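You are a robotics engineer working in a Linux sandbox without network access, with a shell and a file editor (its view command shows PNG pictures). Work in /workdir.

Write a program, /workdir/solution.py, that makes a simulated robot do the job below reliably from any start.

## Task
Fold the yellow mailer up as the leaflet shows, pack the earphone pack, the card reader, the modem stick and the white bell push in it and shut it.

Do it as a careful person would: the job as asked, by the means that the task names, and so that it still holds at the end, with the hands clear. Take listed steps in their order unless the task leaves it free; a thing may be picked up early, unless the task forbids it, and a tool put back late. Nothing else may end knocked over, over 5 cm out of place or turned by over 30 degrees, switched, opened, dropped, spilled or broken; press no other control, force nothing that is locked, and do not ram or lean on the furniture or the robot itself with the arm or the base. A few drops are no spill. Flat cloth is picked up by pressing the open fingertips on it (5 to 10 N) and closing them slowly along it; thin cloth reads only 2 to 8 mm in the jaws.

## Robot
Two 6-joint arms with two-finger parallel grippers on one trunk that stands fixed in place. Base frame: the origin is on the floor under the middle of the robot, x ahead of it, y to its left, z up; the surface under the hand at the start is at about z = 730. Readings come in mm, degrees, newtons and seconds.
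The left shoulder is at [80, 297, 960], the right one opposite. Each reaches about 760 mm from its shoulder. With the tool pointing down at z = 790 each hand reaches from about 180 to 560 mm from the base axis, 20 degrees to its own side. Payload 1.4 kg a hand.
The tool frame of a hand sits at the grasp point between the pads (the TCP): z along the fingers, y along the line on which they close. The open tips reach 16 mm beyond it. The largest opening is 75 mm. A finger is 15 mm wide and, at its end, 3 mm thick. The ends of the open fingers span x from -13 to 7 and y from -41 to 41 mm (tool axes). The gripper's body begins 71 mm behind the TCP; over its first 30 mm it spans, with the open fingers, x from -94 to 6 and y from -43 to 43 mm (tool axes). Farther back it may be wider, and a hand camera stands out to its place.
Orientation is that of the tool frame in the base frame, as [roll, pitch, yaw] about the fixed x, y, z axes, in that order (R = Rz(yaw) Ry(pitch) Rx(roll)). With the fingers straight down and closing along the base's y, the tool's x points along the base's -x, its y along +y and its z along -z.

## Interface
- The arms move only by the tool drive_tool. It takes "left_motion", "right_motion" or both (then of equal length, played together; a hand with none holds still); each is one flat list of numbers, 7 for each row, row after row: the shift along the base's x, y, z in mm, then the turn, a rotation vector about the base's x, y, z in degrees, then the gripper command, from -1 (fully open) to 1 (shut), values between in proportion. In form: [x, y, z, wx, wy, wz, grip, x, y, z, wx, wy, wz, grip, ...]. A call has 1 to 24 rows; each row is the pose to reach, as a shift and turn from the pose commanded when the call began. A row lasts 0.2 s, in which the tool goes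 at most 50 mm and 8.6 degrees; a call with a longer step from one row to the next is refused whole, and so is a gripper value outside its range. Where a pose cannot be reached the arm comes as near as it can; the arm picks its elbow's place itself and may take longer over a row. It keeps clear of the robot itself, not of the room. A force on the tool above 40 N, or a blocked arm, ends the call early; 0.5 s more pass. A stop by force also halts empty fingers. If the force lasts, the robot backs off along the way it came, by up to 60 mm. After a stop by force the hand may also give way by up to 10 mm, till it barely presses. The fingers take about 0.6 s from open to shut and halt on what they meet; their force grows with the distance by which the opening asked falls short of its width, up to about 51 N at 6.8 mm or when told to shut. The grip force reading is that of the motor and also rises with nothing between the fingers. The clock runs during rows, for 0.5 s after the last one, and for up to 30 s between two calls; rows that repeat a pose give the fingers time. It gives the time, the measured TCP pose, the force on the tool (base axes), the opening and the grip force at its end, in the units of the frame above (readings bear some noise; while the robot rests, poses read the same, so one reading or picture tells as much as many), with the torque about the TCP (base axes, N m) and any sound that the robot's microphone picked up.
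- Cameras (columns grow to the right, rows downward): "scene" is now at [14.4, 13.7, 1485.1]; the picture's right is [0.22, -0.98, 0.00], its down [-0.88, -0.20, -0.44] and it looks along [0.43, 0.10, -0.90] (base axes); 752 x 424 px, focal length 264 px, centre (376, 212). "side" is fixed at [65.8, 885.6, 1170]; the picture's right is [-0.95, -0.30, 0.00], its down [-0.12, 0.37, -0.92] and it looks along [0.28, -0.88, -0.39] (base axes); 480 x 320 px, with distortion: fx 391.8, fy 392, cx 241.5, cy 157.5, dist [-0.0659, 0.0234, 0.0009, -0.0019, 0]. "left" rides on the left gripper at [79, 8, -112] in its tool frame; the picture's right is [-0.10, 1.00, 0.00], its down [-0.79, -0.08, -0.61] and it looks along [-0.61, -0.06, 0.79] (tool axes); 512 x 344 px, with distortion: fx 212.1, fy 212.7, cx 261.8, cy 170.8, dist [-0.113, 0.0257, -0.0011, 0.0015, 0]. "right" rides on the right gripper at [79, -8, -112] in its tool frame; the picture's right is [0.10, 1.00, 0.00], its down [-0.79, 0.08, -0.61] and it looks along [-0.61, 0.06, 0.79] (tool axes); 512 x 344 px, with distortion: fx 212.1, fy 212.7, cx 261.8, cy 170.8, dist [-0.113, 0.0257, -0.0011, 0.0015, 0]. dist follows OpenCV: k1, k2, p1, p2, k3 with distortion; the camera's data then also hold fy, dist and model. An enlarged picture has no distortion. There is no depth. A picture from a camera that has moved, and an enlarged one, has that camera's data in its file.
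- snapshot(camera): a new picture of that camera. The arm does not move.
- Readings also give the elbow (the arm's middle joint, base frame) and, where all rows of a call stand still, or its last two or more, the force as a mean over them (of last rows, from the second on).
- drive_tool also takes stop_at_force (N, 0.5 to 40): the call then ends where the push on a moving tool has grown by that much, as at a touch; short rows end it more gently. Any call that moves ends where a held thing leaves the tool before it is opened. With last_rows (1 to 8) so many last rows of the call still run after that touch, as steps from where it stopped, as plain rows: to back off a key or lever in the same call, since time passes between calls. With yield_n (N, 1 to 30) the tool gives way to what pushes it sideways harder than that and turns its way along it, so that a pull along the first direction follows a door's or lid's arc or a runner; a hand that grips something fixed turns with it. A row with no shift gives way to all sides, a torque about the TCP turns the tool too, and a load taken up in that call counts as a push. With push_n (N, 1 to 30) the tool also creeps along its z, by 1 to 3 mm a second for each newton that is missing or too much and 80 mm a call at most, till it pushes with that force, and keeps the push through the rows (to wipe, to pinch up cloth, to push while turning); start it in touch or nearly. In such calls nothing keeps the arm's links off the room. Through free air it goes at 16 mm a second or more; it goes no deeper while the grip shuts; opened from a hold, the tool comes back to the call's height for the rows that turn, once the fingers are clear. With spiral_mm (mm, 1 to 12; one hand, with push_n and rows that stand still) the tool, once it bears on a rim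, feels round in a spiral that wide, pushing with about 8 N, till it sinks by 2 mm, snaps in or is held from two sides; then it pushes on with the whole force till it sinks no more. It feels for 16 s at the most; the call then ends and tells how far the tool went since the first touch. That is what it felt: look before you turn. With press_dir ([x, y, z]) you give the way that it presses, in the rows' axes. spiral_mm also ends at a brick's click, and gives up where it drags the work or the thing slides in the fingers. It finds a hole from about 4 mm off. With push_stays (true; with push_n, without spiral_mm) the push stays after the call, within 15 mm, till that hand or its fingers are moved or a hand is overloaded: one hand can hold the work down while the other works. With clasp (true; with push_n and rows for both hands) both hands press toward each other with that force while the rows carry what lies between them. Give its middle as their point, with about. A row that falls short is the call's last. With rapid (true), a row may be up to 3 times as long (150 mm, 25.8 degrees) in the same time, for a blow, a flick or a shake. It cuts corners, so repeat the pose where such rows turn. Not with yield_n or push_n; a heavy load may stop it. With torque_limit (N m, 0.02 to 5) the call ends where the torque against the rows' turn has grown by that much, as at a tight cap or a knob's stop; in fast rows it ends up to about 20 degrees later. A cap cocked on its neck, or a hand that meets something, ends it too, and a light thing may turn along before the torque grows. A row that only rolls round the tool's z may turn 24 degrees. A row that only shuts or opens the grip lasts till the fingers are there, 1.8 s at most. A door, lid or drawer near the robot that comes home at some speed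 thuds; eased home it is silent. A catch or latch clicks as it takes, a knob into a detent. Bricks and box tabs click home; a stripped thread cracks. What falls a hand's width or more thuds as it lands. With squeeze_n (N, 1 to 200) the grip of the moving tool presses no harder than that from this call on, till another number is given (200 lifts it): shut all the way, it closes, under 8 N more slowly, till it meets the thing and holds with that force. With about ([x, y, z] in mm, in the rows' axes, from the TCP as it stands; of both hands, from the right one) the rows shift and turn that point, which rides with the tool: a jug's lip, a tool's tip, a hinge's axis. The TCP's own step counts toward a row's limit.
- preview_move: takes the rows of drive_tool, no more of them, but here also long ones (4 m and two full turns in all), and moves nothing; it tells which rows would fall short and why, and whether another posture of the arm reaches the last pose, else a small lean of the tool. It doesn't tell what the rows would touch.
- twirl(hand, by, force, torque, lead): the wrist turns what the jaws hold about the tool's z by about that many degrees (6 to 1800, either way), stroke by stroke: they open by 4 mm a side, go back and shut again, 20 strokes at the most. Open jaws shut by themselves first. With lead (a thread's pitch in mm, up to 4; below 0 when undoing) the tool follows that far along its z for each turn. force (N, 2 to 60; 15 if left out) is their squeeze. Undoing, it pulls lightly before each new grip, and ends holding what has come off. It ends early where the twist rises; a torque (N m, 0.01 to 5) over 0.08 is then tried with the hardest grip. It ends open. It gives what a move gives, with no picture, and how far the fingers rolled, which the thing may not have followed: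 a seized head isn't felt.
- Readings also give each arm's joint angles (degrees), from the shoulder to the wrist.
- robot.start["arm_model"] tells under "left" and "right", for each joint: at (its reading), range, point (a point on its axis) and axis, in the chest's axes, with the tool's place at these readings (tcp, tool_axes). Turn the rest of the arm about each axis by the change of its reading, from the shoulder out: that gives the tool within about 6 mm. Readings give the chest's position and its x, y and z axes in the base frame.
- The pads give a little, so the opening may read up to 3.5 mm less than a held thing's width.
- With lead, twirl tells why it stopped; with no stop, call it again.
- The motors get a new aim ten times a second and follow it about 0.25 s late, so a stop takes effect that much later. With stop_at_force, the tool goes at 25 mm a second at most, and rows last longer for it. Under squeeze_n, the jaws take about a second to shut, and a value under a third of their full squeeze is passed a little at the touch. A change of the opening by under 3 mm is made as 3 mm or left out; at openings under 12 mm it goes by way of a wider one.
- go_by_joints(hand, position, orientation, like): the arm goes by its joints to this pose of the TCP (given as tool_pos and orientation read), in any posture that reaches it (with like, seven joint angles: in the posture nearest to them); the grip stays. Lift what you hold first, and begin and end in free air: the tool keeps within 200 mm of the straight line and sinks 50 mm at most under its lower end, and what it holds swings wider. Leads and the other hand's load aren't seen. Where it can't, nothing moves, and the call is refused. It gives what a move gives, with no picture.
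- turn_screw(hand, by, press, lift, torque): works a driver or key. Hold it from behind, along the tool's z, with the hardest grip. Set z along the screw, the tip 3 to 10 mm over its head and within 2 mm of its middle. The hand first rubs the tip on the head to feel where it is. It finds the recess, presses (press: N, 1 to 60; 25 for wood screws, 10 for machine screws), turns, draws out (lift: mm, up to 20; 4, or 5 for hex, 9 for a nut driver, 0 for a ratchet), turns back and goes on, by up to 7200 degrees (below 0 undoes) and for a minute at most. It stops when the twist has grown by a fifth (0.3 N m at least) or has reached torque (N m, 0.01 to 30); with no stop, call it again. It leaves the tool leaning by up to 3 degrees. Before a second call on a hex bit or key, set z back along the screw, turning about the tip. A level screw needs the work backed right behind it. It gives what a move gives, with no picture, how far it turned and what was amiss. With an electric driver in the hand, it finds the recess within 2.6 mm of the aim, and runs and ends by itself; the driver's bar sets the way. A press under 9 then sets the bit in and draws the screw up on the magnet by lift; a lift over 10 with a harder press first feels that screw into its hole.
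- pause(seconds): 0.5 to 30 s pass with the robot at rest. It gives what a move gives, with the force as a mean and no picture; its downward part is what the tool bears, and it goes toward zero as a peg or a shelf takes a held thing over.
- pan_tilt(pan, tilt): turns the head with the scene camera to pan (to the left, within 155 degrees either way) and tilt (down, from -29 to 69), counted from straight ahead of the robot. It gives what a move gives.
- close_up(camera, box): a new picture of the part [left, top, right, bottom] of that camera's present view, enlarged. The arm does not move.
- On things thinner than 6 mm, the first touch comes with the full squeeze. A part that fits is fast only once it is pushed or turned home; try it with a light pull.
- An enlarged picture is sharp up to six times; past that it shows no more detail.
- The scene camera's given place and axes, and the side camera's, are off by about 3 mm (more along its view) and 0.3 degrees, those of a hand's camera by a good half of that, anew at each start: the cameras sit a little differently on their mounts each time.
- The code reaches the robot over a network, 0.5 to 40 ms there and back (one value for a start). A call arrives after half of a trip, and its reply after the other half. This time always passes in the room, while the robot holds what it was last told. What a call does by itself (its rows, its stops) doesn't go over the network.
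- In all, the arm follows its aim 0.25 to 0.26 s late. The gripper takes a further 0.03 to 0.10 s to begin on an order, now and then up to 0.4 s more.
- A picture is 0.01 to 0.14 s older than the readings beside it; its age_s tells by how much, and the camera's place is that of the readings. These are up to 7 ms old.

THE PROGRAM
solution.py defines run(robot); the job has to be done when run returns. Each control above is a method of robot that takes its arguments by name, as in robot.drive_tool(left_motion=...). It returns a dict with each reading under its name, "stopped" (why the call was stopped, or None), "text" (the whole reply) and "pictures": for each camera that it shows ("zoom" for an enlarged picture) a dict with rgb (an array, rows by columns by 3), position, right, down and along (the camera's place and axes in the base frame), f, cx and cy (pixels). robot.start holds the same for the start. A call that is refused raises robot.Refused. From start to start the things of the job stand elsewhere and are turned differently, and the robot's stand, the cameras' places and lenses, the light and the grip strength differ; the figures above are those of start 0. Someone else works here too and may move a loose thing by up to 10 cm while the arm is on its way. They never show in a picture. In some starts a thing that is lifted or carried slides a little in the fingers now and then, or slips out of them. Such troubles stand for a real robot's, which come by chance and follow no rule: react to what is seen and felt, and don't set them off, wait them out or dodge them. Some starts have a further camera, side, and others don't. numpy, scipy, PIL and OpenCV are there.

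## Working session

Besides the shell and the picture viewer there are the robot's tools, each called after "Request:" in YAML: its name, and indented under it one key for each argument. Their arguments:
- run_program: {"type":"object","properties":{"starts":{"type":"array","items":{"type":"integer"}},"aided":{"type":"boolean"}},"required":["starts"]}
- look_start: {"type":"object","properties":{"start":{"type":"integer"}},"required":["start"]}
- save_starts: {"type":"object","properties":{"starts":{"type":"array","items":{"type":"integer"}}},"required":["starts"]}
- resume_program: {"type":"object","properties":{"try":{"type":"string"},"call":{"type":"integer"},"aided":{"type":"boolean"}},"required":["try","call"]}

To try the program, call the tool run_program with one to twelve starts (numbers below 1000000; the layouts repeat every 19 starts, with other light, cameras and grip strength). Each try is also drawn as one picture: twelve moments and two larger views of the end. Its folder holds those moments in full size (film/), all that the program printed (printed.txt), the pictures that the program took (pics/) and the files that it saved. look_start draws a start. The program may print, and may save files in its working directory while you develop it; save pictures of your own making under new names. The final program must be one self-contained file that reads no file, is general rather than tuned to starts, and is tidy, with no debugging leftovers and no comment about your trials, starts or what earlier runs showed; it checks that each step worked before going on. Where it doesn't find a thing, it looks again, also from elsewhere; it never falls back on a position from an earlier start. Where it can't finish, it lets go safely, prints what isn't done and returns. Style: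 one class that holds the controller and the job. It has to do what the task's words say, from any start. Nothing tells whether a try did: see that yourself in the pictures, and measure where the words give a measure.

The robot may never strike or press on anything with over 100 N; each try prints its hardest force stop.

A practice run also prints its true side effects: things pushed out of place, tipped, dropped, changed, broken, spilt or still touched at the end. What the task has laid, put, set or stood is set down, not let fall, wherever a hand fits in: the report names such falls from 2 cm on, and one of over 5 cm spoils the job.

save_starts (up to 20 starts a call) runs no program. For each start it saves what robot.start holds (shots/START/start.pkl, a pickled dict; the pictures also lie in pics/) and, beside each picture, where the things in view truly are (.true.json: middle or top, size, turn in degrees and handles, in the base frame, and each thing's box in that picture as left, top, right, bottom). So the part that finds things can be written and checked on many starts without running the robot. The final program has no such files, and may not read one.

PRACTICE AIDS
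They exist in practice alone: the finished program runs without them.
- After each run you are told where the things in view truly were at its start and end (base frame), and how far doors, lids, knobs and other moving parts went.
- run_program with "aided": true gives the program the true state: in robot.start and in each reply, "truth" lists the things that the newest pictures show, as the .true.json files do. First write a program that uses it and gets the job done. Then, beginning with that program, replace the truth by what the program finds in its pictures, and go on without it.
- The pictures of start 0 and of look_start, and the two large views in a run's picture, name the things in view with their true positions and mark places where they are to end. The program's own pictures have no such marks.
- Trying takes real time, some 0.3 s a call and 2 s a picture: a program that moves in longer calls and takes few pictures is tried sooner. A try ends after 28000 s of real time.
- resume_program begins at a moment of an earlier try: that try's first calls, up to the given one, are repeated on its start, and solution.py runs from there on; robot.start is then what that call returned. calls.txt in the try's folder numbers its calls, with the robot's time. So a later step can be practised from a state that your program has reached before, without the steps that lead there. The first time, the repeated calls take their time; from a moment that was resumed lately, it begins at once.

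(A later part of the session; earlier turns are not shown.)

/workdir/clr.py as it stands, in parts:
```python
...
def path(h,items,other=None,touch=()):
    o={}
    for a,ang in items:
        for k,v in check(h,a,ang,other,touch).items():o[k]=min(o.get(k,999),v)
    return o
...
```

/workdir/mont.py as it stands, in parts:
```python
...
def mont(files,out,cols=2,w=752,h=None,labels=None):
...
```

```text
truly, at the end (base frame, mm): yellow mailer middle [420.0, 13.0, 731.0], turned -91.0 degrees; earphone pack middle [413.0, -22.0, 741.0], turned -86.0 degrees; yellow mailer inside top [424.0, 13.0, 733.0], turned -91.0 degrees; card reader middle [413.0, 45.0, 741.0], turned 89.0 degrees; modem stick middle [458.0, 61.0, 741.0], turned 93.0 degrees; white bell push middle [458.0, -31.0, 742.0], turned -99.0 degrees; yellow mailer left wall top middle [421.0, 109.0, 795.0], turned to 88.6 degrees (shut 90.0, open 0.0); yellow mailer left front ear middle [387.0, 109.0, 762.0], turned to 89.5 degrees (shut 90.0, open 0.0); yellow mailer left outer wall middle [421.0, 112.0, 763.0], turned to 89.6 degrees (shut 90.0, open 0.0); yellow mailer left inner wall middle [421.0, 105.0, 764.0], turned to 90.7 degrees (shut 90.0, open 0.0); yellow mailer left lid wing middle [422.0, 97.0, 769.0], turned to 98.1 degrees (shut 90.0, open 0.0); yellow mailer right wall top middle [419.0, -82.0, 795.0], turned to 89.7 degrees (shut 90.0, open 0.0); yellow mailer right front ear middle [385.0, -81.0, 762.0], turned to 89.5 degrees (shut 90.0, open 0.0); yellow mailer left back ear middle [455.0, 108.0, 761.0], turned to 89.6 degrees (shut 90.0, open 0.0); yellow mailer right outer wall middle [419.0, -85.0, 763.0], turned to 89.6 degrees (shut 90.0, open 0.0); yellow mailer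 right inner wall middle [419.0, -78.0, 764.0], turned to 89.6 degrees (shut 90.0, open 0.0)
truly, parts that move: yellow mailer left inner wall turns from 90 (shut) to 0 (open) degrees: 0 at the start, 0 to 110.7 on the way, 90.7 at the end; yellow mailer left wall top turns from 90 (shut) to 0 (open) degrees: 0 at the start, -0.2 to 90.1 on the way, 88.6 at the end; yellow mailer left outer wall turns from 90 (shut) to 0 (open) degrees: 0 at the start, -0.2 to 90.5 on the way, 89.6 at the end; yellow mailer left back ear turns from 90 (shut) to 0 (open) degrees: 0 at the start, -1.3 to 152.1 on the way, 89.6 at the end; yellow mailer left front ear turns from 90 (shut) to 0 (open) degrees: -0 at the start, -7.9 to 156.6 on the way, 89.5 at the end; yellow mailer left lid wing turns from 90 (shut) to 0 (open) degrees: 0 at the start, -16.2 to 166.7 on the way, 98.1 at the end; yellow mailer back wall turns from 90 (shut) to 0 (open) degrees: -0 at the start, -0 to 91.2 on the way, 91.1 at the end; yellow mailer lid turns from 90 (shut) to 0 (open) degrees: -0 at the start, -4.7 to 91.1 on the way, 91.1 at the end
starting the walls: the edge slipped off the finger
packing the earphone pack: the fingers closed beside the earphone pack
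The mailer is folded, packed and shut.

start 209: the program ran to its end; ended at 744 s after 496 calls; force stops 0; side effects: none; picture: runs/081_start209/film.png
truly, at the start (base frame, mm): yellow mailer middle [350.0, 102.0, 731.0], turned -114.0 degrees; earphone pack middle [523.0, -226.0, 738.0], turned -79.0 degrees; yellow mailer inside top [354.0, 100.0, 733.0], turned -114.0 degrees; card reader middle [410.0, -378.0, 738.0], turned -115.0 degrees; modem stick middle [354.0, 401.0, 738.0], turned -94.0 degrees; white bell push middle [247.0, 320.0, 739.0], turned 32.0 degrees; yellow mailer left front ear middle [317.0, 251.0, 731.0], turned to -0.0 degrees (shut 90.0, open 0.0); yellow mailer left outer wall middle [403.0, 220.0, 731.0], turned to 0.0 degrees (shut 90.0, open 0.0); yellow mailer left wall top middle [418.0, 252.0, 731.0], turned to 0.0 degrees (shut 90.0, open 0.0); yellow mailer front wall middle [266.0, 139.0, 731.0], turned to 0.0 degrees (shut 90.0, open 0.0); yellow mailer left inner wall middle [432.0, 283.0, 731.0], turned to 0.0 degrees (shut 90.0, open 0.0); yellow mailer left back ear middle [484.0, 176.0, 731.0], turned to 0.0 degrees (shut 90.0, open 0.0); yellow mailer back wall middle [435.0, 64.0, 731.0], turned to -0.0 degrees (shut 90.0, open 0.0); yellow mailer right front ear middle [217.0, 27.0, 731.0], turned to -0.0 degrees (shut 90.0, open 0.0); yellow mailer right outer wall middle [297.0, -17.0, 731.0], turned to 0.0 degrees (shut 90.0, open 0.0); yellow mailer left lid wing middle [565.0, 127.0, 731.0], turned to 0.0 degrees (shut 90.0, open 0.0)
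truly, at the end (base frame, mm): yellow mailer middle [413.0, -2.0, 731.0], turned -89.0 degrees; earphone pack middle [407.0, -40.0, 741.0], turned -89.0 degrees; yellow mailer inside top [417.0, -2.0, 733.0], turned -89.0 degrees; card reader middle [410.0, 35.0, 741.0], turned -89.0 degrees; modem stick middle [457.0, 46.0, 741.0], turned 91.0 degrees; white bell push middle [456.0, -47.0, 742.0], turned -93.0 degrees; yellow mailer left wall top middle [412.0, 93.0, 795.0], turned to 87.9 degrees (shut 90.0, open 0.0); yellow mailer right wall top middle [414.0, -97.0, 795.0], turned to 89.1 degrees (shut 90.0, open 0.0); yellow mailer right front ear middle [380.0, -97.0, 762.0], turned to 89.5 degrees (shut 90.0, open 0.0); yellow mailer left front ear middle [378.0, 93.0, 762.0], turned to 89.5 degrees (shut 90.0, open 0.0); yellow mailer left outer wall middle [412.0, 97.0, 763.0], turned to 89.6 degrees (shut 90.0, open 0.0); yellow mailer right outer wall middle [414.0, -101.0, 763.0], turned to 89.6 degrees (shut 90.0, open 0.0); yellow mailer left inner wall middle [412.0, 89.0, 764.0], turned to 91.4 degrees (shut 90.0, open 0.0); yellow mailer right inner wall middle [414.0, -93.0, 764.0], turned to 90.3 degrees (shut 90.0, open 0.0); yellow mailer left lid wing middle [413.0, 82.0, 769.0], turned to 96.6 degrees (shut 90.0, open 0.0); yellow mailer right lid wing middle [414.0, -86.0, 769.0], turned to 98.0 degrees (shut 90.0, open 0.0)
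truly, parts that move: yellow mailer left front ear turns from 90 (shut) to 0 (open) degrees: -0 at the start, -4.1 to 160.5 on the way, 89.5 at the end; yellow mailer left outer wall turns from 90 (shut) to 0 (open) degrees: 0 at the start, -0.2 to 90.6 on the way, 89.6 at the end; yellow mailer left wall top turns from 90 (shut) to 0 (open) degrees: 0 at the start, -0.2 to 89 on the way, 87.9 at the end; yellow mailer front wall turns from 90 (shut) to 0 (open) degrees: 0 at the start, 0 to 136.7 on the way, 89.2 at the end; yellow mailer left inner wall turns from 90 (shut) to 0 (open) degrees: 0 at the start, 0 to 110.8 on the way, 91.4 at the end; yellow mailer left back ear turns from 90 (shut) to 0 (open) degrees: 0 at the start, -1.1 to 151.9 on the way, 89.6 at the end; yellow mailer back wall turns from 90 (shut) to 0 (open) degrees: -0 at the start, -0 to 91.2 on the way, 91.2 at the end; yellow mailer right front ear turns from 90 (shut) to 0 (open) degrees: -0 at the start, -4.1 to 161.1 on the way, 89.5 at the end
The mailer is folded, packed and shut.
```

```bash
cd /workdir && cp -r src old/src081 && cp solution.py old/solution081.py; ls runs/081_start205 runs/081_start205/film; grep -n "left the tool" runs/081_start205/calls.txt | head; head -3 runs/081_start205/calls.txt | cut -c1-200; cat mont.py
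```

```text
runs/081_start205:
calls.txt
film
film.png
pics
printed.txt
solution.py

runs/081_start205/film:
00_0s.png
01_27s.png
02_51s.png
03_95s.png
04_136s.png
05_195s.png
06_272s.png
07_385s.png
08_488s.png
09_603s.png
10_706s.png
11_805s.png
1 1.1 s drive_tool
2 1.9 s go_by_joints
3 2.6 s go_by_joints
import sys,cv2,numpy as np,os
def mont(files,out,cols=2,w=752,h=None,labels=None):
    ims=[]
    for i,f in enumerate(files):
        im=cv2.imread(f) if isinstance(f,str) else f
        hh=h or int(w*424/752)
        s=min(w/im.shape[1],hh/im.shape[0])
        im=cv2.resize(im,None,fx=s,fy=s,interpolation=cv2.INTER_AREA if s<1 else cv2.INTER_CUBIC)
        c=np.zeros((hh,w,3),np.uint8); c[:min(hh,im.shape[0]),:min(w,im.shape[1])]=im[:hh,:w]
        lab=labels[i] if labels else (os.path.basename(f)[:-4] if isinstance(f,str) else '')
        cv2.putText(c,lab,(4,14),0,0.5,(0,0,0),3);cv2.putText(c,lab,(4,14),0,0.5,(255,255,255),1)
        ims.append(c)
    while len(ims)%cols: ims.append(ims[0]*0)
    cv2.imwrite(out,np.vstack([np.hstack(ims[i:i+cols]) for i in range(0,len(ims),cols)]))
if __name__=='__main__':
    mont(sys.argv[4:],sys.argv[1],int(sys.argv[2]),int(sys.argv[3]))
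```

View /workdir/runs/081_start205/film.png

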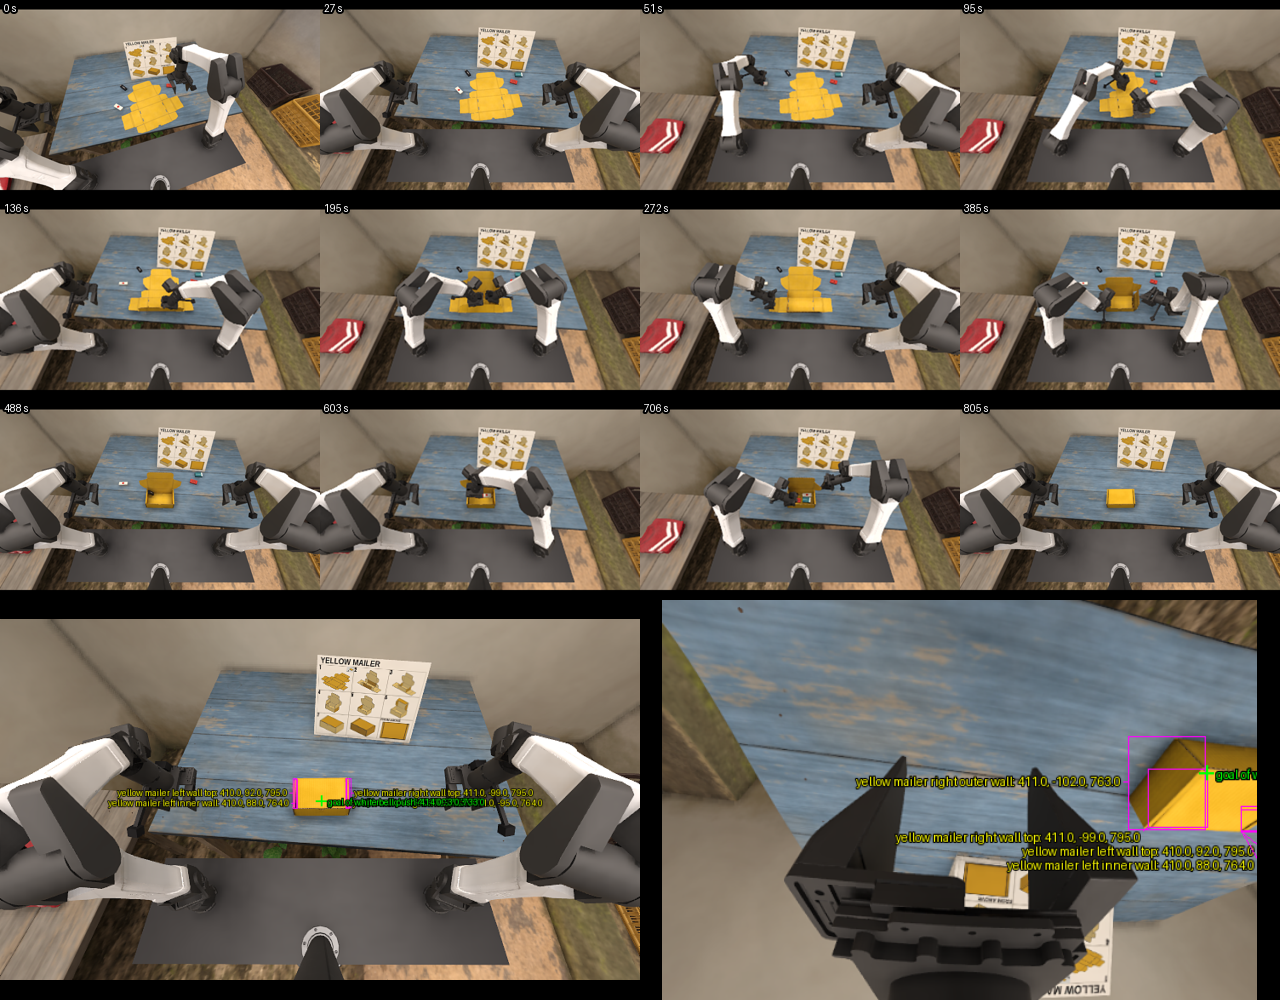

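```bash
cd /workdir && cat > ends.py <<'E'
import glob,os,sys
from mont import mont
D=sorted(glob.glob('runs/'+sys.argv[1]+'*'))
F=[sorted(glob.glob(d+'/pics/*zoom*.png'),key=lambda f:int(os.path.basename(f).split('_')[0]))[-1] for d in D]
mont(F,'v/a.png',4,330,labels=[d[-3:] for d in D])
E
python3 ends.py 081; cat leaf.py
```

```text
from lib import *
xs,ys=np.arange(560,900,1.),np.arange(-420,420,2.)
def edge(p):
    """bottom edge of the white sheet per column"""
    im=MailerJob.from_above(p,'smooth',xs,ys,0);r,g,b=np.moveaxis(np.nan_to_num(im),2,0)
    tab=(b>1.06*r)&(g>45);m=np.median(im[tab],0) if tab.sum()>50 else np.ones(3);r,g,b=r/m[0],g/m[1],b/m[2]
    w=np.uint8((r>1.45)&(b>.95)&(g>1.2));w=cv2.morphologyEx(w,cv2.MORPH_OPEN,np.ones((3,9)))
    out=np.full(len(ys),np.nan)
    for j in range(len(ys)):
        i=np.flatnonzero(w[:,j])
        if len(i)>6 and i[0]>8 and tab[i[0]-8:i[0]-3,j].any():out[j]=xs[i[0]]
    return out
for pre in sys.argv[1:]:
  for d in sorted(glob.glob('runs/'+pre+'*')):
    run=os.path.basename(d);D=pickle.load(open(d+'/log.pkl','rb'))
    if 'started' not in D['marks']:continue
    e0=edge(ownpic(run,[k for k in D['pics'] if 'scene' in k][0]));o='';last=0
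    for k in [k for k in D['pics'] if 'look' in k]:
        dd=edge(ownpic(run,k))-e0
        if np.isfinite(dd).sum()>25 and abs(np.nanmedian(dd)-last)>3:last=np.nanmedian(dd);o+=' %s:%d'%(k[1:4],last)
    ok=np.isfinite(e0)&(np.abs(e0-np.nanmedian(e0))<45);c=np.polyfit(ys[ok],e0[ok],1)
    print(run[:3],run[9:],'room %.0f leaflet x0=%.0f slope %.2f y %d..%d'%(D['marks']['started']['room'],c[1],c[0],ys[ok].min(),ys[ok].max()),'started@',D['marks']['started']['n'],o)
```

View /workdir/v/a.png

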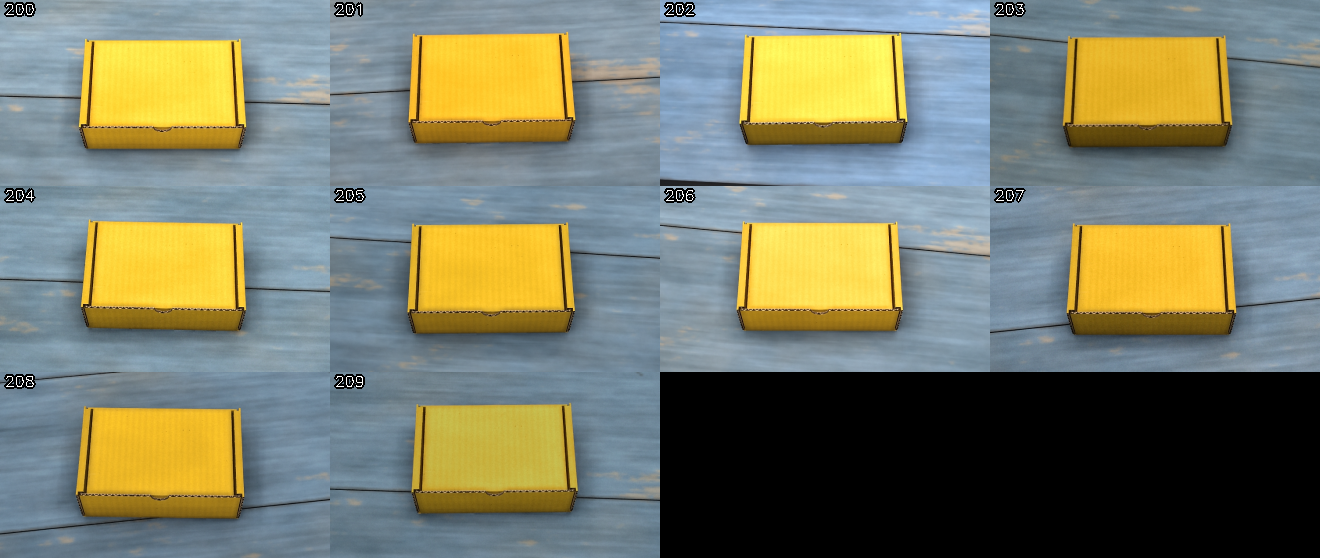

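```bash
cd /workdir && awk '$2>395 && $2<495' runs/081_start205/calls.txt | grep -v preview | awk '{printf "%s:%d%s ", $1,$2,substr($4,1,2)}'; echo; ls runs/081_start205/pics/*.png | xargs -n1 basename | sed 's/.png//' | tr '\n' ' '
```

```text
268:396dr 269:397dr 270:399dr 271:400dr 272:401dr 273:403dr 274:406dr 275:408dr 276:410dr 277:412dr 278:413dr 279:415dr 280:418dr 281:420dr 282:422dr 283:424dr 284:424dr 285:426dr 286:428dr 287:429dr 288:430dr 289:432dr 290:433dr 291:435dr 292:436dr 293:438dr 294:439dr 295:441dr 296:442go 297:442go 298:442cl 299:444cl 300:446dr 301:447dr 302:449dr 303:450dr 304:451dr 305:452dr 306:453dr 307:454dr 308:455dr 309:456dr 310:458dr 311:458cl 314:462dr 315:463dr 316:463sn 317:464dr 318:465dr 319:467dr 320:468dr 321:470dr 322:471dr 323:474dr 324:477dr 325:478dr 326:480dr 327:481dr 328:482dr 329:484dr 330:485go 331:486go 332:486cl 333:487cl 334:487sn 335:488cl 338:490dr 339:491dr 340:493dr 341:493sn 342:494dr 
000_left 000_right 000_scene 000_side 005_scene 006_zoom 008_left 009_right 011_left 012_right 015_left 016_right 018_left 019_right 022_left 023_right 025_left 026_right 029_left 030_right 032_left 033_right 035_scene 036_zoom 037_scene 038_zoom 039_scene 040_zoom 041_zoom 042_zoom 043_zoom 044_zoom 045_scene 050_left 073_zoom 074_zoom 075_zoom 076_scene 081_left 098_zoom 099_zoom 146_zoom 166_zoom 188_zoom 226_zoom 263_zoom 338_zoom 339_zoom 352_zoom 357_left 374_zoom 375_zoom 376_scene 377_zoom 383_left 390_zoom 391_zoom 404_zoom 427_zoom 428_zoom 429_zoom 430_zoom 443_zoom 448_left 463_zoom 464_zoom 465_zoom 470_right 484_zoom 485_zoom 486_zoom 491_right 507_zoom 508_zoom 509_zoom 510_zoom 511_zoom 512_zoom 513_zoom 514_zoom 515_zoom 516_zoom 524_zoom 525_zoom 550_zoom 575_zoom 599_zoom 616_zoom 
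```

Request:
run_program:
  starts: [210,211,212,213,214,215,216,217,218,235]

```text
start 210: the program ran to its end; ended at 729 s after 490 calls; force stops 0; side effects: none; picture: runs/082_start210/film.png
truly, at the start (base frame, mm): yellow mailer middle [362.0, -62.0, 731.0], turned -83.0 degrees; earphone pack middle [345.0, -421.0, 738.0], turned -170.0 degrees; yellow mailer inside top [366.0, -62.0, 733.0], turned -83.0 degrees; card reader middle [473.0, -358.0, 738.0], turned 61.0 degrees; modem stick middle [595.0, 179.0, 738.0], turned 110.0 degrees; white bell push middle [476.0, 193.0, 739.0], turned -128.0 degrees; yellow mailer right front ear middle [285.0, -195.0, 731.0], turned to -0.0 degrees (shut 90.0, open 0.0); yellow mailer right wall top middle [381.0, -226.0, 731.0], turned to 0.0 degrees (shut 90.0, open 0.0); yellow mailer right outer wall middle [377.0, -191.0, 731.0], turned to 0.0 degrees (shut 90.0, open 0.0); yellow mailer right inner wall middle [385.0, -260.0, 731.0], turned to 0.0 degrees (shut 90.0, open 0.0); yellow mailer right back ear middle [467.0, -173.0, 731.0], turned to 0.0 degrees (shut 90.0, open 0.0); yellow mailer front wall middle [270.0, -73.0, 731.0], turned to 0.0 degrees (shut 90.0, open 0.0); yellow mailer back wall middle [454.0, -51.0, 731.0], turned to -0.0 degrees (shut 90.0, open 0.0); yellow mailer right lid wing middle [559.0, -150.0, 731.0], turned to 0.0 degrees (shut 90.0, open 0.0); yellow mailer left front ear middle [256.0, 48.0, 731.0], turned to -0.0 degrees (shut 90.0, open 0.0); yellow mailer lid middle [545.0, -41.0, 731.0], turned to -0.0 degrees (shut 90.0, open 0.0)
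truly, at the end (base frame, mm): yellow mailer middle [410.0, 5.0, 731.0], turned -89.0 degrees; earphone pack middle [404.0, -36.0, 741.0], turned -89.0 degrees; yellow mailer inside top [414.0, 5.0, 733.0], turned -89.0 degrees; card reader middle [402.0, 42.0, 741.0], turned 91.0 degrees; modem stick middle [445.0, 55.0, 741.0], turned 92.0 degrees; white bell push middle [449.0, -39.0, 742.0], turned -88.0 degrees; yellow mailer left wall top middle [408.0, 100.0, 795.0], turned to 87.6 degrees (shut 90.0, open 0.0); yellow mailer left front ear middle [373.0, 99.0, 762.0], turned to 89.5 degrees (shut 90.0, open 0.0); yellow mailer left outer wall middle [408.0, 103.0, 763.0], turned to 89.6 degrees (shut 90.0, open 0.0); yellow mailer right wall top middle [412.0, -90.0, 795.0], turned to 88.0 degrees (shut 90.0, open 0.0); yellow mailer right front ear middle [377.0, -91.0, 762.0], turned to 89.5 degrees (shut 90.0, open 0.0); yellow mailer left inner wall middle [408.0, 96.0, 764.0], turned to 91.7 degrees (shut 90.0, open 0.0); yellow mailer left lid wing middle [408.0, 90.0, 769.0], turned to 95.3 degrees (shut 90.0, open 0.0); yellow mailer right outer wall middle [412.0, -94.0, 763.0], turned to 89.6 degrees (shut 90.0, open 0.0); yellow mailer left back ear middle [441.0, 100.0, 761.0], turned to 89.6 degrees (shut 90.0, open 0.0); yellow mailer right inner wall middle [411.0, -87.0, 764.0], turned to 91.3 degrees (shut 90.0, open 0.0)
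truly, parts that move: yellow mailer right front ear turns from 90 (shut) to 0 (open) degrees: -0 at the start, -8.8 to 162.7 on the way, 89.5 at the end; yellow mailer right wall top turns from 90 (shut) to 0 (open) degrees: 0 at the start, -0.2 to 89.2 on the way, 88 at the end; yellow mailer right outer wall turns from 90 (shut) to 0 (open) degrees: 0 at the start, -0.1 to 90.5 on the way, 89.6 at the end; yellow mailer right inner wall turns from 90 (shut) to 0 (open) degrees: 0 at the start, 0 to 110.3 on the way, 91.3 at the end; yellow mailer right back ear turns from 90 (shut) to 0 (open) degrees: 0 at the start, -1.3 to 158.3 on the way, 89.5 at the end; yellow mailer front wall turns from 90 (shut) to 0 (open) degrees: 0 at the start, 0 to 139.1 on the way, 89.2 at the end; yellow mailer back wall turns from 90 (shut) to 0 (open) degrees: -0 at the start, -0 to 91.2 on the way, 91.2 at the end; yellow mailer right lid wing turns from 90 (shut) to 0 (open) degrees: 0 at the start, 0 to 159.7 on the way, 94.1 at the end
The mailer is folded, packed and shut.

start 211: the program ran to its end; ended at 658 s after 446 calls; force stops 0; side effects: none; picture: runs/082_start211/film.png
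truly, at the start (base frame, mm): yellow mailer middle [393.0, -27.0, 731.0], turned -77.0 degrees; earphone pack middle [358.0, -360.0, 738.0], turned 102.0 degrees; yellow mailer inside top [397.0, -26.0, 733.0], turned -77.0 degrees; card reader middle [565.0, -293.0, 738.0], turned -111.0 degrees; modem stick middle [506.0, 327.0, 738.0], turned 56.0 degrees; white bell push middle [399.0, 404.0, 739.0], turned 138.0 degrees; yellow mailer right front ear middle [331.0, -167.0, 731.0], turned to -0.0 degrees (shut 90.0, open 0.0); yellow mailer left inner wall middle [348.0, 167.0, 731.0], turned to 0.0 degrees (shut 90.0, open 0.0); yellow mailer left wall top middle [356.0, 134.0, 731.0], turned to 0.0 degrees (shut 90.0, open 0.0); yellow mailer left outer wall middle [364.0, 100.0, 731.0], turned to 0.0 degrees (shut 90.0, open 0.0); yellow mailer front wall middle [302.0, -48.0, 731.0], turned to 0.0 degrees (shut 90.0, open 0.0); yellow mailer left front ear middle [276.0, 72.0, 731.0], turned to -0.0 degrees (shut 90.0, open 0.0); yellow mailer right outer wall middle [422.0, -154.0, 731.0], turned to 0.0 degrees (shut 90.0, open 0.0); yellow mailer right wall top middle [429.0, -188.0, 731.0], turned to 0.0 degrees (shut 90.0, open 0.0); yellow mailer right inner wall middle [437.0, -221.0, 731.0], turned to 0.0 degrees (shut 90.0, open 0.0); yellow mailer left back ear middle [455.0, 113.0, 731.0], turned to 0.0 degrees (shut 90.0, open 0.0)
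truly, at the end (base frame, mm): yellow mailer middle [416.0, 2.0, 731.0], turned -90.0 degrees; earphone pack middle [408.0, -32.0, 741.0], turned -90.0 degrees; yellow mailer inside top [420.0, 2.0, 733.0], turned -90.0 degrees; card reader middle [408.0, 39.0, 741.0], turned -91.0 degrees; modem stick middle [454.0, 44.0, 741.0], turned -90.0 degrees; white bell push middle [456.0, -45.0, 742.0], turned 91.0 degrees; yellow mailer left wall top middle [415.0, 97.0, 795.0], turned to 88.8 degrees (shut 90.0, open 0.0); yellow mailer right wall top middle [416.0, -94.0, 795.0], turned to 88.8 degrees (shut 90.0, open 0.0); yellow mailer left front ear middle [381.0, 97.0, 762.0], turned to 89.5 degrees (shut 90.0, open 0.0); yellow mailer right front ear middle [382.0, -94.0, 762.0], turned to 89.5 degrees (shut 90.0, open 0.0); yellow mailer left outer wall middle [415.0, 100.0, 763.0], turned to 89.6 degrees (shut 90.0, open 0.0); yellow mailer right outer wall middle [416.0, -97.0, 763.0], turned to 89.6 degrees (shut 90.0, open 0.0); yellow mailer left inner wall middle [415.0, 93.0, 764.0], turned to 90.5 degrees (shut 90.0, open 0.0); yellow mailer right inner wall middle [416.0, -90.0, 764.0], turned to 90.5 degrees (shut 90.0, open 0.0); yellow mailer left lid wing middle [416.0, 86.0, 769.0], turned to 97.4 degrees (shut 90.0, open 0.0); yellow mailer right lid wing middle [416.0, -83.0, 769.0], turned to 95.6 degrees (shut 90.0, open 0.0)
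truly, parts that move: yellow mailer right front ear turns from 90 (shut) to 0 (open) degrees: -0 at the start, -7.9 to 159.5 on the way, 89.5 at the end; yellow mailer left inner wall turns from 90 (shut) to 0 (open) degrees: 0 at the start, 0 to 111.1 on the way, 90.5 at the end; yellow mailer left wall top turns from 90 (shut) to 0 (open) degrees: 0 at the start, -0.2 to 90.7 on the way, 88.8 at the end; yellow mailer left outer wall turns from 90 (shut) to 0 (open) degrees: 0 at the start, -0.3 to 90.6 on the way, 89.6 at the end; yellow mailer front wall turns from 90 (shut) to 0 (open) degrees: 0 at the start, 0 to 138.6 on the way, 89.2 at the end; yellow mailer left front ear turns from 90 (shut) to 0 (open) degrees: -0 at the start, -7.9 to 158.4 on the way, 89.5 at the end; yellow mailer right outer wall turns from 90 (shut) to 0 (open) degrees: 0 at the start, -0.2 to 90.6 on the way, 89.6 at the end; yellow mailer right wall top turns from 90 (shut) to 0 (open) degrees: 0 at the start, -0.2 to 89 on the way, 88.8 at the end
The mailer is folded, packed and shut.

start 212: the program ran to its end; ended at 889 s after 585 calls; force stops 0; side effects: none; picture: runs/082_start212/film.png
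truly, at the start (base frame, mm): yellow mailer middle [341.0, 69.0, 731.0], turned -76.0 degrees; earphone pack middle [355.0, -269.0, 738.0], turned 170.0 degrees; yellow mailer inside top [345.0, 70.0, 733.0], turned -76.0 degrees; card reader middle [558.0, -220.0, 738.0], turned 94.0 degrees; modem stick middle [464.0, 338.0, 738.0], turned 138.0 degrees; white bell push middle [566.0, 408.0, 739.0], turned -34.0 degrees; yellow mailer right front ear middle [282.0, -72.0, 731.0], turned to -0.0 degrees (shut 90.0, open 0.0); yellow mailer right wall top middle [381.0, -91.0, 731.0], turned to 0.0 degrees (shut 90.0, open 0.0); yellow mailer right outer wall middle [373.0, -57.0, 731.0], turned to 0.0 degrees (shut 90.0, open 0.0); yellow mailer right inner wall middle [390.0, -124.0, 731.0], turned to 0.0 degrees (shut 90.0, open 0.0); yellow mailer right back ear middle [460.0, -27.0, 731.0], turned to 0.0 degrees (shut 90.0, open 0.0); yellow mailer front wall middle [251.0, 46.0, 731.0], turned to 0.0 degrees (shut 90.0, open 0.0); yellow mailer back wall middle [431.0, 92.0, 731.0], turned to -0.0 degrees (shut 90.0, open 0.0); yellow mailer right lid wing middle [548.0, 7.0, 731.0], turned to 0.0 degrees (shut 90.0, open 0.0); yellow mailer left front ear middle [222.0, 165.0, 731.0], turned to -0.0 degrees (shut 90.0, open 0.0); yellow mailer left inner wall middle [292.0, 262.0, 731.0], turned to 0.0 degrees (shut 90.0, open 0.0)
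truly, at the end (base frame, mm): yellow mailer middle [411.0, 7.0, 731.0], turned -90.0 degrees; earphone pack middle [406.0, -28.0, 741.0], turned -91.0 degrees; yellow mailer inside top [415.0, 7.0, 733.0], turned -90.0 degrees; card reader middle [405.0, 42.0, 741.0], turned 89.0 degrees; modem stick middle [451.0, 48.0, 741.0], turned 93.0 degrees; white bell push middle [452.0, -42.0, 742.0], turned -91.0 degrees; yellow mailer left wall top middle [412.0, 102.0, 795.0], turned to 88.2 degrees (shut 90.0, open 0.0); yellow mailer left front ear middle [377.0, 102.0, 762.0], turned to 89.5 degrees (shut 90.0, open 0.0); yellow mailer left outer wall middle [412.0, 105.0, 763.0], turned to 89.6 degrees (shut 90.0, open 0.0); yellow mailer right wall top middle [411.0, -89.0, 794.0], turned to 91.6 degrees (shut 90.0, open 0.0); yellow mailer right front ear middle [376.0, -88.0, 762.0], turned to 89.5 degrees (shut 90.0, open 0.0); yellow mailer left inner wall middle [412.0, 98.0, 764.0], turned to 91.1 degrees (shut 90.0, open 0.0); yellow mailer left lid wing middle [412.0, 92.0, 769.0], turned to 94.7 degrees (shut 90.0, open 0.0); yellow mailer right outer wall middle [411.0, -92.0, 763.0], turned to 89.6 degrees (shut 90.0, open 0.0); yellow mailer left back ear middle [445.0, 102.0, 761.0], turned to 89.6 degrees (shut 90.0, open 0.0); yellow mailer right inner wall middle [411.0, -85.0, 763.0], turned to 87.8 degrees (shut 90.0, open 0.0)
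truly, parts that move: yellow mailer right front ear turns from 90 (shut) to 0 (open) degrees: -0 at the start, -5 to 161.8 on the way, 89.5 at the end; yellow mailer right wall top turns from 90 (shut) to 0 (open) degrees: 0 at the start, -0.2 to 94.1 on the way, 91.6 at the end; yellow mailer right outer wall turns from 90 (shut) to 0 (open) degrees: 0 at the start, 0 to 90.5 on the way, 89.6 at the end; yellow mailer right inner wall turns from 90 (shut) to 0 (open) degrees: 0 at the start, 0 to 100.7 on the way, 87.8 at the end; yellow mailer right back ear turns from 90 (shut) to 0 (open) degrees: 0 at the start, -0.4 to 159.5 on the way, 89.5 at the end; yellow mailer front wall turns from 90 (shut) to 0 (open) degrees: 0 at the start, 0 to 137.2 on the way, 89.2 at the end; yellow mailer back wall turns from 90 (shut) to 0 (open) degrees: -0 at the start, -0 to 91.2 on the way, 91.2 at the end; yellow mailer right lid wing turns from 90 (shut) to 0 (open) degrees: 0 at the start, 0 to 159.9 on the way, 94.3 at the end
The mailer is folded, packed and shut.

start 213: the program ran to its end; ended at 730 s after 508 calls; force stops 0; side effects: none; picture: runs/082_start213/film.png
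truly, at the start (base frame, mm): yellow mailer middle [409.0, -74.0, 731.0], turned -95.0 degrees; earphone pack middle [264.0, -315.0, 738.0], turned -105.0 degrees; yellow mailer inside top [413.0, -74.0, 733.0], turned -95.0 degrees; card reader middle [438.0, -457.0, 738.0], turned -132.0 degrees; modem stick middle [370.0, 271.0, 738.0], turned -105.0 degrees; white bell push middle [521.0, 169.0, 739.0], turned 97.0 degrees; yellow mailer right inner wall middle [393.0, -272.0, 731.0], turned to 0.0 degrees (shut 90.0, open 0.0); yellow mailer left front ear middle [328.0, 56.0, 731.0], turned to -0.0 degrees (shut 90.0, open 0.0); yellow mailer right wall top middle [396.0, -238.0, 731.0], turned to 0.0 degrees (shut 90.0, open 0.0); yellow mailer right outer wall middle [399.0, -203.0, 731.0], turned to 0.0 degrees (shut 90.0, open 0.0); yellow mailer left outer wall middle [420.0, 56.0, 731.0], turned to 0.0 degrees (shut 90.0, open 0.0); yellow mailer left wall top middle [423.0, 91.0, 731.0], turned to 0.0 degrees (shut 90.0, open 0.0); yellow mailer right front ear middle [308.0, -188.0, 731.0], turned to -0.0 degrees (shut 90.0, open 0.0); yellow mailer left inner wall middle [425.0, 125.0, 731.0], turned to 0.0 degrees (shut 90.0, open 0.0); yellow mailer right back ear middle [491.0, -203.0, 731.0], turned to 0.0 degrees (shut 90.0, open 0.0); yellow mailer front wall middle [317.0, -66.0, 731.0], turned to 0.0 degrees (shut 90.0, open 0.0)
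truly, at the end (base frame, mm): yellow mailer middle [418.0, -6.0, 731.0], turned -93.0 degrees; earphone pack middle [409.0, -37.0, 741.0], turned -93.0 degrees; yellow mailer inside top [422.0, -6.0, 733.0], turned -93.0 degrees; card reader middle [414.0, 31.0, 741.0], turned -93.0 degrees; modem stick middle [452.0, 36.0, 741.0], turned -101.0 degrees; white bell push middle [455.0, -53.0, 742.0], turned 85.0 degrees; yellow mailer right wall top middle [413.0, -101.0, 795.0], turned to 89.4 degrees (shut 90.0, open 0.0); yellow mailer right front ear middle [379.0, -100.0, 762.0], turned to 89.5 degrees (shut 90.0, open 0.0); yellow mailer right outer wall middle [413.0, -105.0, 763.0], turned to 89.6 degrees (shut 90.0, open 0.0); yellow mailer left wall top middle [422.0, 89.0, 795.0], turned to 89.6 degrees (shut 90.0, open 0.0); yellow mailer right inner wall middle [414.0, -98.0, 764.0], turned to 90.0 degrees (shut 90.0, open 0.0); yellow mailer left front ear middle [388.0, 90.0, 762.0], turned to 89.5 degrees (shut 90.0, open 0.0); yellow mailer right lid wing middle [414.0, -91.0, 769.0], turned to 95.9 degrees (shut 90.0, open 0.0); yellow mailer left outer wall middle [422.0, 92.0, 763.0], turned to 89.6 degrees (shut 90.0, open 0.0); yellow mailer right back ear middle [447.0, -103.0, 761.0], turned to 89.6 degrees (shut 90.0, open 0.0); yellow mailer left inner wall middle [422.0, 85.0, 764.0], turned to 89.7 degrees (shut 90.0, open 0.0)
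truly, parts that move: yellow mailer right inner wall turns from 90 (shut) to 0 (open) degrees: 0 at the start, 0 to 101.6 on the way, 90 at the end; yellow mailer left front ear turns from 90 (shut) to 0 (open) degrees: -0 at the start, -9.2 to 157.5 on the way, 89.5 at the end; yellow mailer right wall top turns from 90 (shut) to 0 (open) degrees: 0 at the start, -0.2 to 89.5 on the way, 89.4 at the end; yellow mailer right outer wall turns from 90 (shut) to 0 (open) degrees: 0 at the start, 0 to 90.5 on the way, 89.6 at the end; yellow mailer left outer wall turns from 90 (shut) to 0 (open) degrees: 0 at the start, -0.2 to 90.6 on the way, 89.6 at the end; yellow mailer left wall top turns from 90 (shut) to 0 (open) degrees: 0 at the start, -0.2 to 91 on the way, 89.6 at the end; yellow mailer right front ear turns from 90 (shut) to 0 (open) degrees: -0 at the start, -9.2 to 162.1 on the way, 89.5 at the end; yellow mailer left inner wall turns from 90 (shut) to 0 (open) degrees: 0 at the start, 0 to 106.8 on the way, 89.7 at the end
setting the modem stick aside: the fingers closed beside the modem stick
The mailer is folded, packed and shut.

start 214: the program ran to its end; ended at 933 s after 705 calls; force stops 1, the hardest at 49 N; side effects: none; picture: runs/082_start214/film.png
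truly, at the start (base frame, mm): yellow mailer middle [239.0, -113.0, 731.0], turned -128.0 degrees; earphone pack middle [518.0, -387.0, 738.0], turned 145.0 degrees; yellow mailer inside top [242.0, -115.0, 733.0], turned -128.0 degrees; card reader middle [185.0, -451.0, 738.0], turned 27.0 degrees; modem stick middle [391.0, 305.0, 738.0], turned -120.0 degrees; white bell push middle [287.0, 239.0, 739.0], turned -66.0 degrees; yellow mailer left front ear middle [243.0, 40.0, 731.0], turned to -0.0 degrees (shut 90.0, open 0.0); yellow mailer right lid wing middle [317.0, -314.0, 731.0], turned to 0.0 degrees (shut 90.0, open 0.0); yellow mailer lid middle [384.0, -227.0, 731.0], turned to -0.0 degrees (shut 90.0, open 0.0); yellow mailer left outer wall middle [320.0, -11.0, 731.0], turned to 0.0 degrees (shut 90.0, open 0.0); yellow mailer left wall top middle [341.0, 17.0, 731.0], turned to 0.0 degrees (shut 90.0, open 0.0); yellow mailer back wall middle [312.0, -171.0, 731.0], turned to -0.0 degrees (shut 90.0, open 0.0); yellow mailer left inner wall middle [362.0, 43.0, 731.0], turned to 0.0 degrees (shut 90.0, open 0.0); yellow mailer right back ear middle [236.0, -266.0, 731.0], turned to 0.0 degrees (shut 90.0, open 0.0); yellow mailer tuck flap middle [453.0, -281.0, 731.0], turned to -0.0 degrees (shut 90.0, open 0.0); yellow mailer front wall middle [166.0, -56.0, 731.0], turned to 0.0 degrees (shut 90.0, open 0.0)
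truly, at the end (base frame, mm): yellow mailer middle [422.0, 26.0, 731.0], turned -79.0 degrees; earphone pack middle [422.0, -13.0, 741.0], turned -78.0 degrees; yellow mailer inside top [426.0, 27.0, 733.0], turned -79.0 degrees; card reader middle [428.0, 65.0, 741.0], turned 102.0 degrees; modem stick middle [458.0, 82.0, 741.0], turned 102.0 degrees; white bell push middle [471.0, -11.0, 742.0], turned -79.0 degrees; yellow mailer left lid wing middle [461.0, 147.0, 855.0], turned to 1.1 degrees (shut 90.0, open 0.0); yellow mailer left wall top middle [403.0, 120.0, 795.0], turned to 88.1 degrees (shut 90.0, open 0.0); yellow mailer left outer wall middle [403.0, 123.0, 763.0], turned to 89.6 degrees (shut 90.0, open 0.0); yellow mailer left front ear middle [370.0, 113.0, 762.0], turned to 89.5 degrees (shut 90.0, open 0.0); yellow mailer left inner wall middle [404.0, 116.0, 764.0], turned to 91.2 degrees (shut 90.0, open 0.0); yellow mailer left back ear middle [437.0, 126.0, 762.0], turned to 89.5 degrees (shut 90.0, open 0.0); yellow mailer right wall top middle [441.0, -67.0, 795.0], turned to 89.3 degrees (shut 90.0, open 0.0); yellow mailer right outer wall middle [442.0, -70.0, 763.0], turned to 89.6 degrees (shut 90.0, open 0.0); yellow mailer right lid wing middle [505.0, -70.0, 855.0], turned to 0.2 degrees (shut 90.0, open 0.0); yellow mailer right inner wall middle [440.0, -63.0, 764.0], turned to 90.1 degrees (shut 90.0, open 0.0)
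truly, parts that move: yellow mailer left front ear turns from 90 (shut) to 0 (open) degrees: -0 at the start, -5.7 to 158 on the way, 89.5 at the end; yellow mailer right lid wing turns from 90 (shut) to 0 (open) degrees: 0 at the start, 0 to 1.5 on the way, 0.2 at the end; yellow mailer lid turns from 90 (shut) to 0 (open) degrees: -0 at the start, -3.2 to 9.9 on the way, 0.1 at the end; yellow mailer left outer wall turns from 90 (shut) to 0 (open) degrees: 0 at the start, -0.2 to 90.5 on the way, 89.6 at the end; yellow mailer left wall top turns from 90 (shut) to 0 (open) degrees: 0 at the start, -0.2 to 89.5 on the way, 88.1 at the end; yellow mailer back wall turns from 90 (shut) to 0 (open) degrees: -0 at the start, -0 to 89.6 on the way, 89.6 at the end; yellow mailer left inner wall turns from 90 (shut) to 0 (open) degrees: 0 at the start, 0 to 110.7 on the way, 91.2 at the end; yellow mailer right back ear turns from 90 (shut) to 0 (open) degrees: 0 at the start, -2.7 to 159.7 on the way, 89.5 at the end
starting the walls: the edge slipped off the finger
packing the card reader: stopped in row 4 (right hand): the held thing left the tool; the commanded pose is now the measured one
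packing the card reader: the fingers closed beside the card reader
packing the card reader: stopped in row 8 (left hand): the force on the tool passed its limit at 49 N (the readings are from after the stop); the commanded pose is now the measured one
packing the card reader: the fingers closed beside the card reader
packing the card reader: the fingers closed beside the card reader
packing the modem stick: the modem stick is not under the hand
packing the modem stick: the modem stick is not under the hand
Stopped: the modem stick was not found. Not done: packing, shutting the lid.

start 215: the program ran to its end; ended at 791 s after 524 calls; force stops 1, the hardest at 40 N; side effects: none; picture: runs/082_start215/film.png
truly, at the start (base frame, mm): yellow mailer middle [389.0, -10.0, 731.0], turned -91.0 degrees; earphone pack middle [549.0, -370.0, 738.0], turned 3.0 degrees; yellow mailer inside top [393.0, -10.0, 733.0], turned -91.0 degrees; card reader middle [543.0, -234.0, 738.0], turned -74.0 degrees; modem stick middle [475.0, 277.0, 738.0], turned 90.0 degrees; white bell push middle [624.0, 239.0, 739.0], turned 139.0 degrees; yellow mailer right front ear middle [294.0, -130.0, 731.0], turned to -0.0 degrees (shut 90.0, open 0.0); yellow mailer right outer wall middle [385.0, -140.0, 731.0], turned to 0.0 degrees (shut 90.0, open 0.0); yellow mailer right wall top middle [384.0, -175.0, 731.0], turned to 0.0 degrees (shut 90.0, open 0.0); yellow mailer right inner wall middle [384.0, -209.0, 731.0], turned to 0.0 degrees (shut 90.0, open 0.0); yellow mailer front wall middle [296.0, -8.0, 731.0], turned to 0.0 degrees (shut 90.0, open 0.0); yellow mailer right back ear middle [477.0, -135.0, 731.0], turned to 0.0 degrees (shut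 90.0, open 0.0); yellow mailer back wall middle [482.0, -13.0, 731.0], turned to -0.0 degrees (shut 90.0, open 0.0); yellow mailer left front ear middle [300.0, 114.0, 731.0], turned to -0.0 degrees (shut 90.0, open 0.0); yellow mailer right lid wing middle [571.0, -125.0, 731.0], turned to 0.0 degrees (shut 90.0, open 0.0); yellow mailer left outer wall middle [392.0, 120.0, 731.0], turned to 0.0 degrees (shut 90.0, open 0.0)
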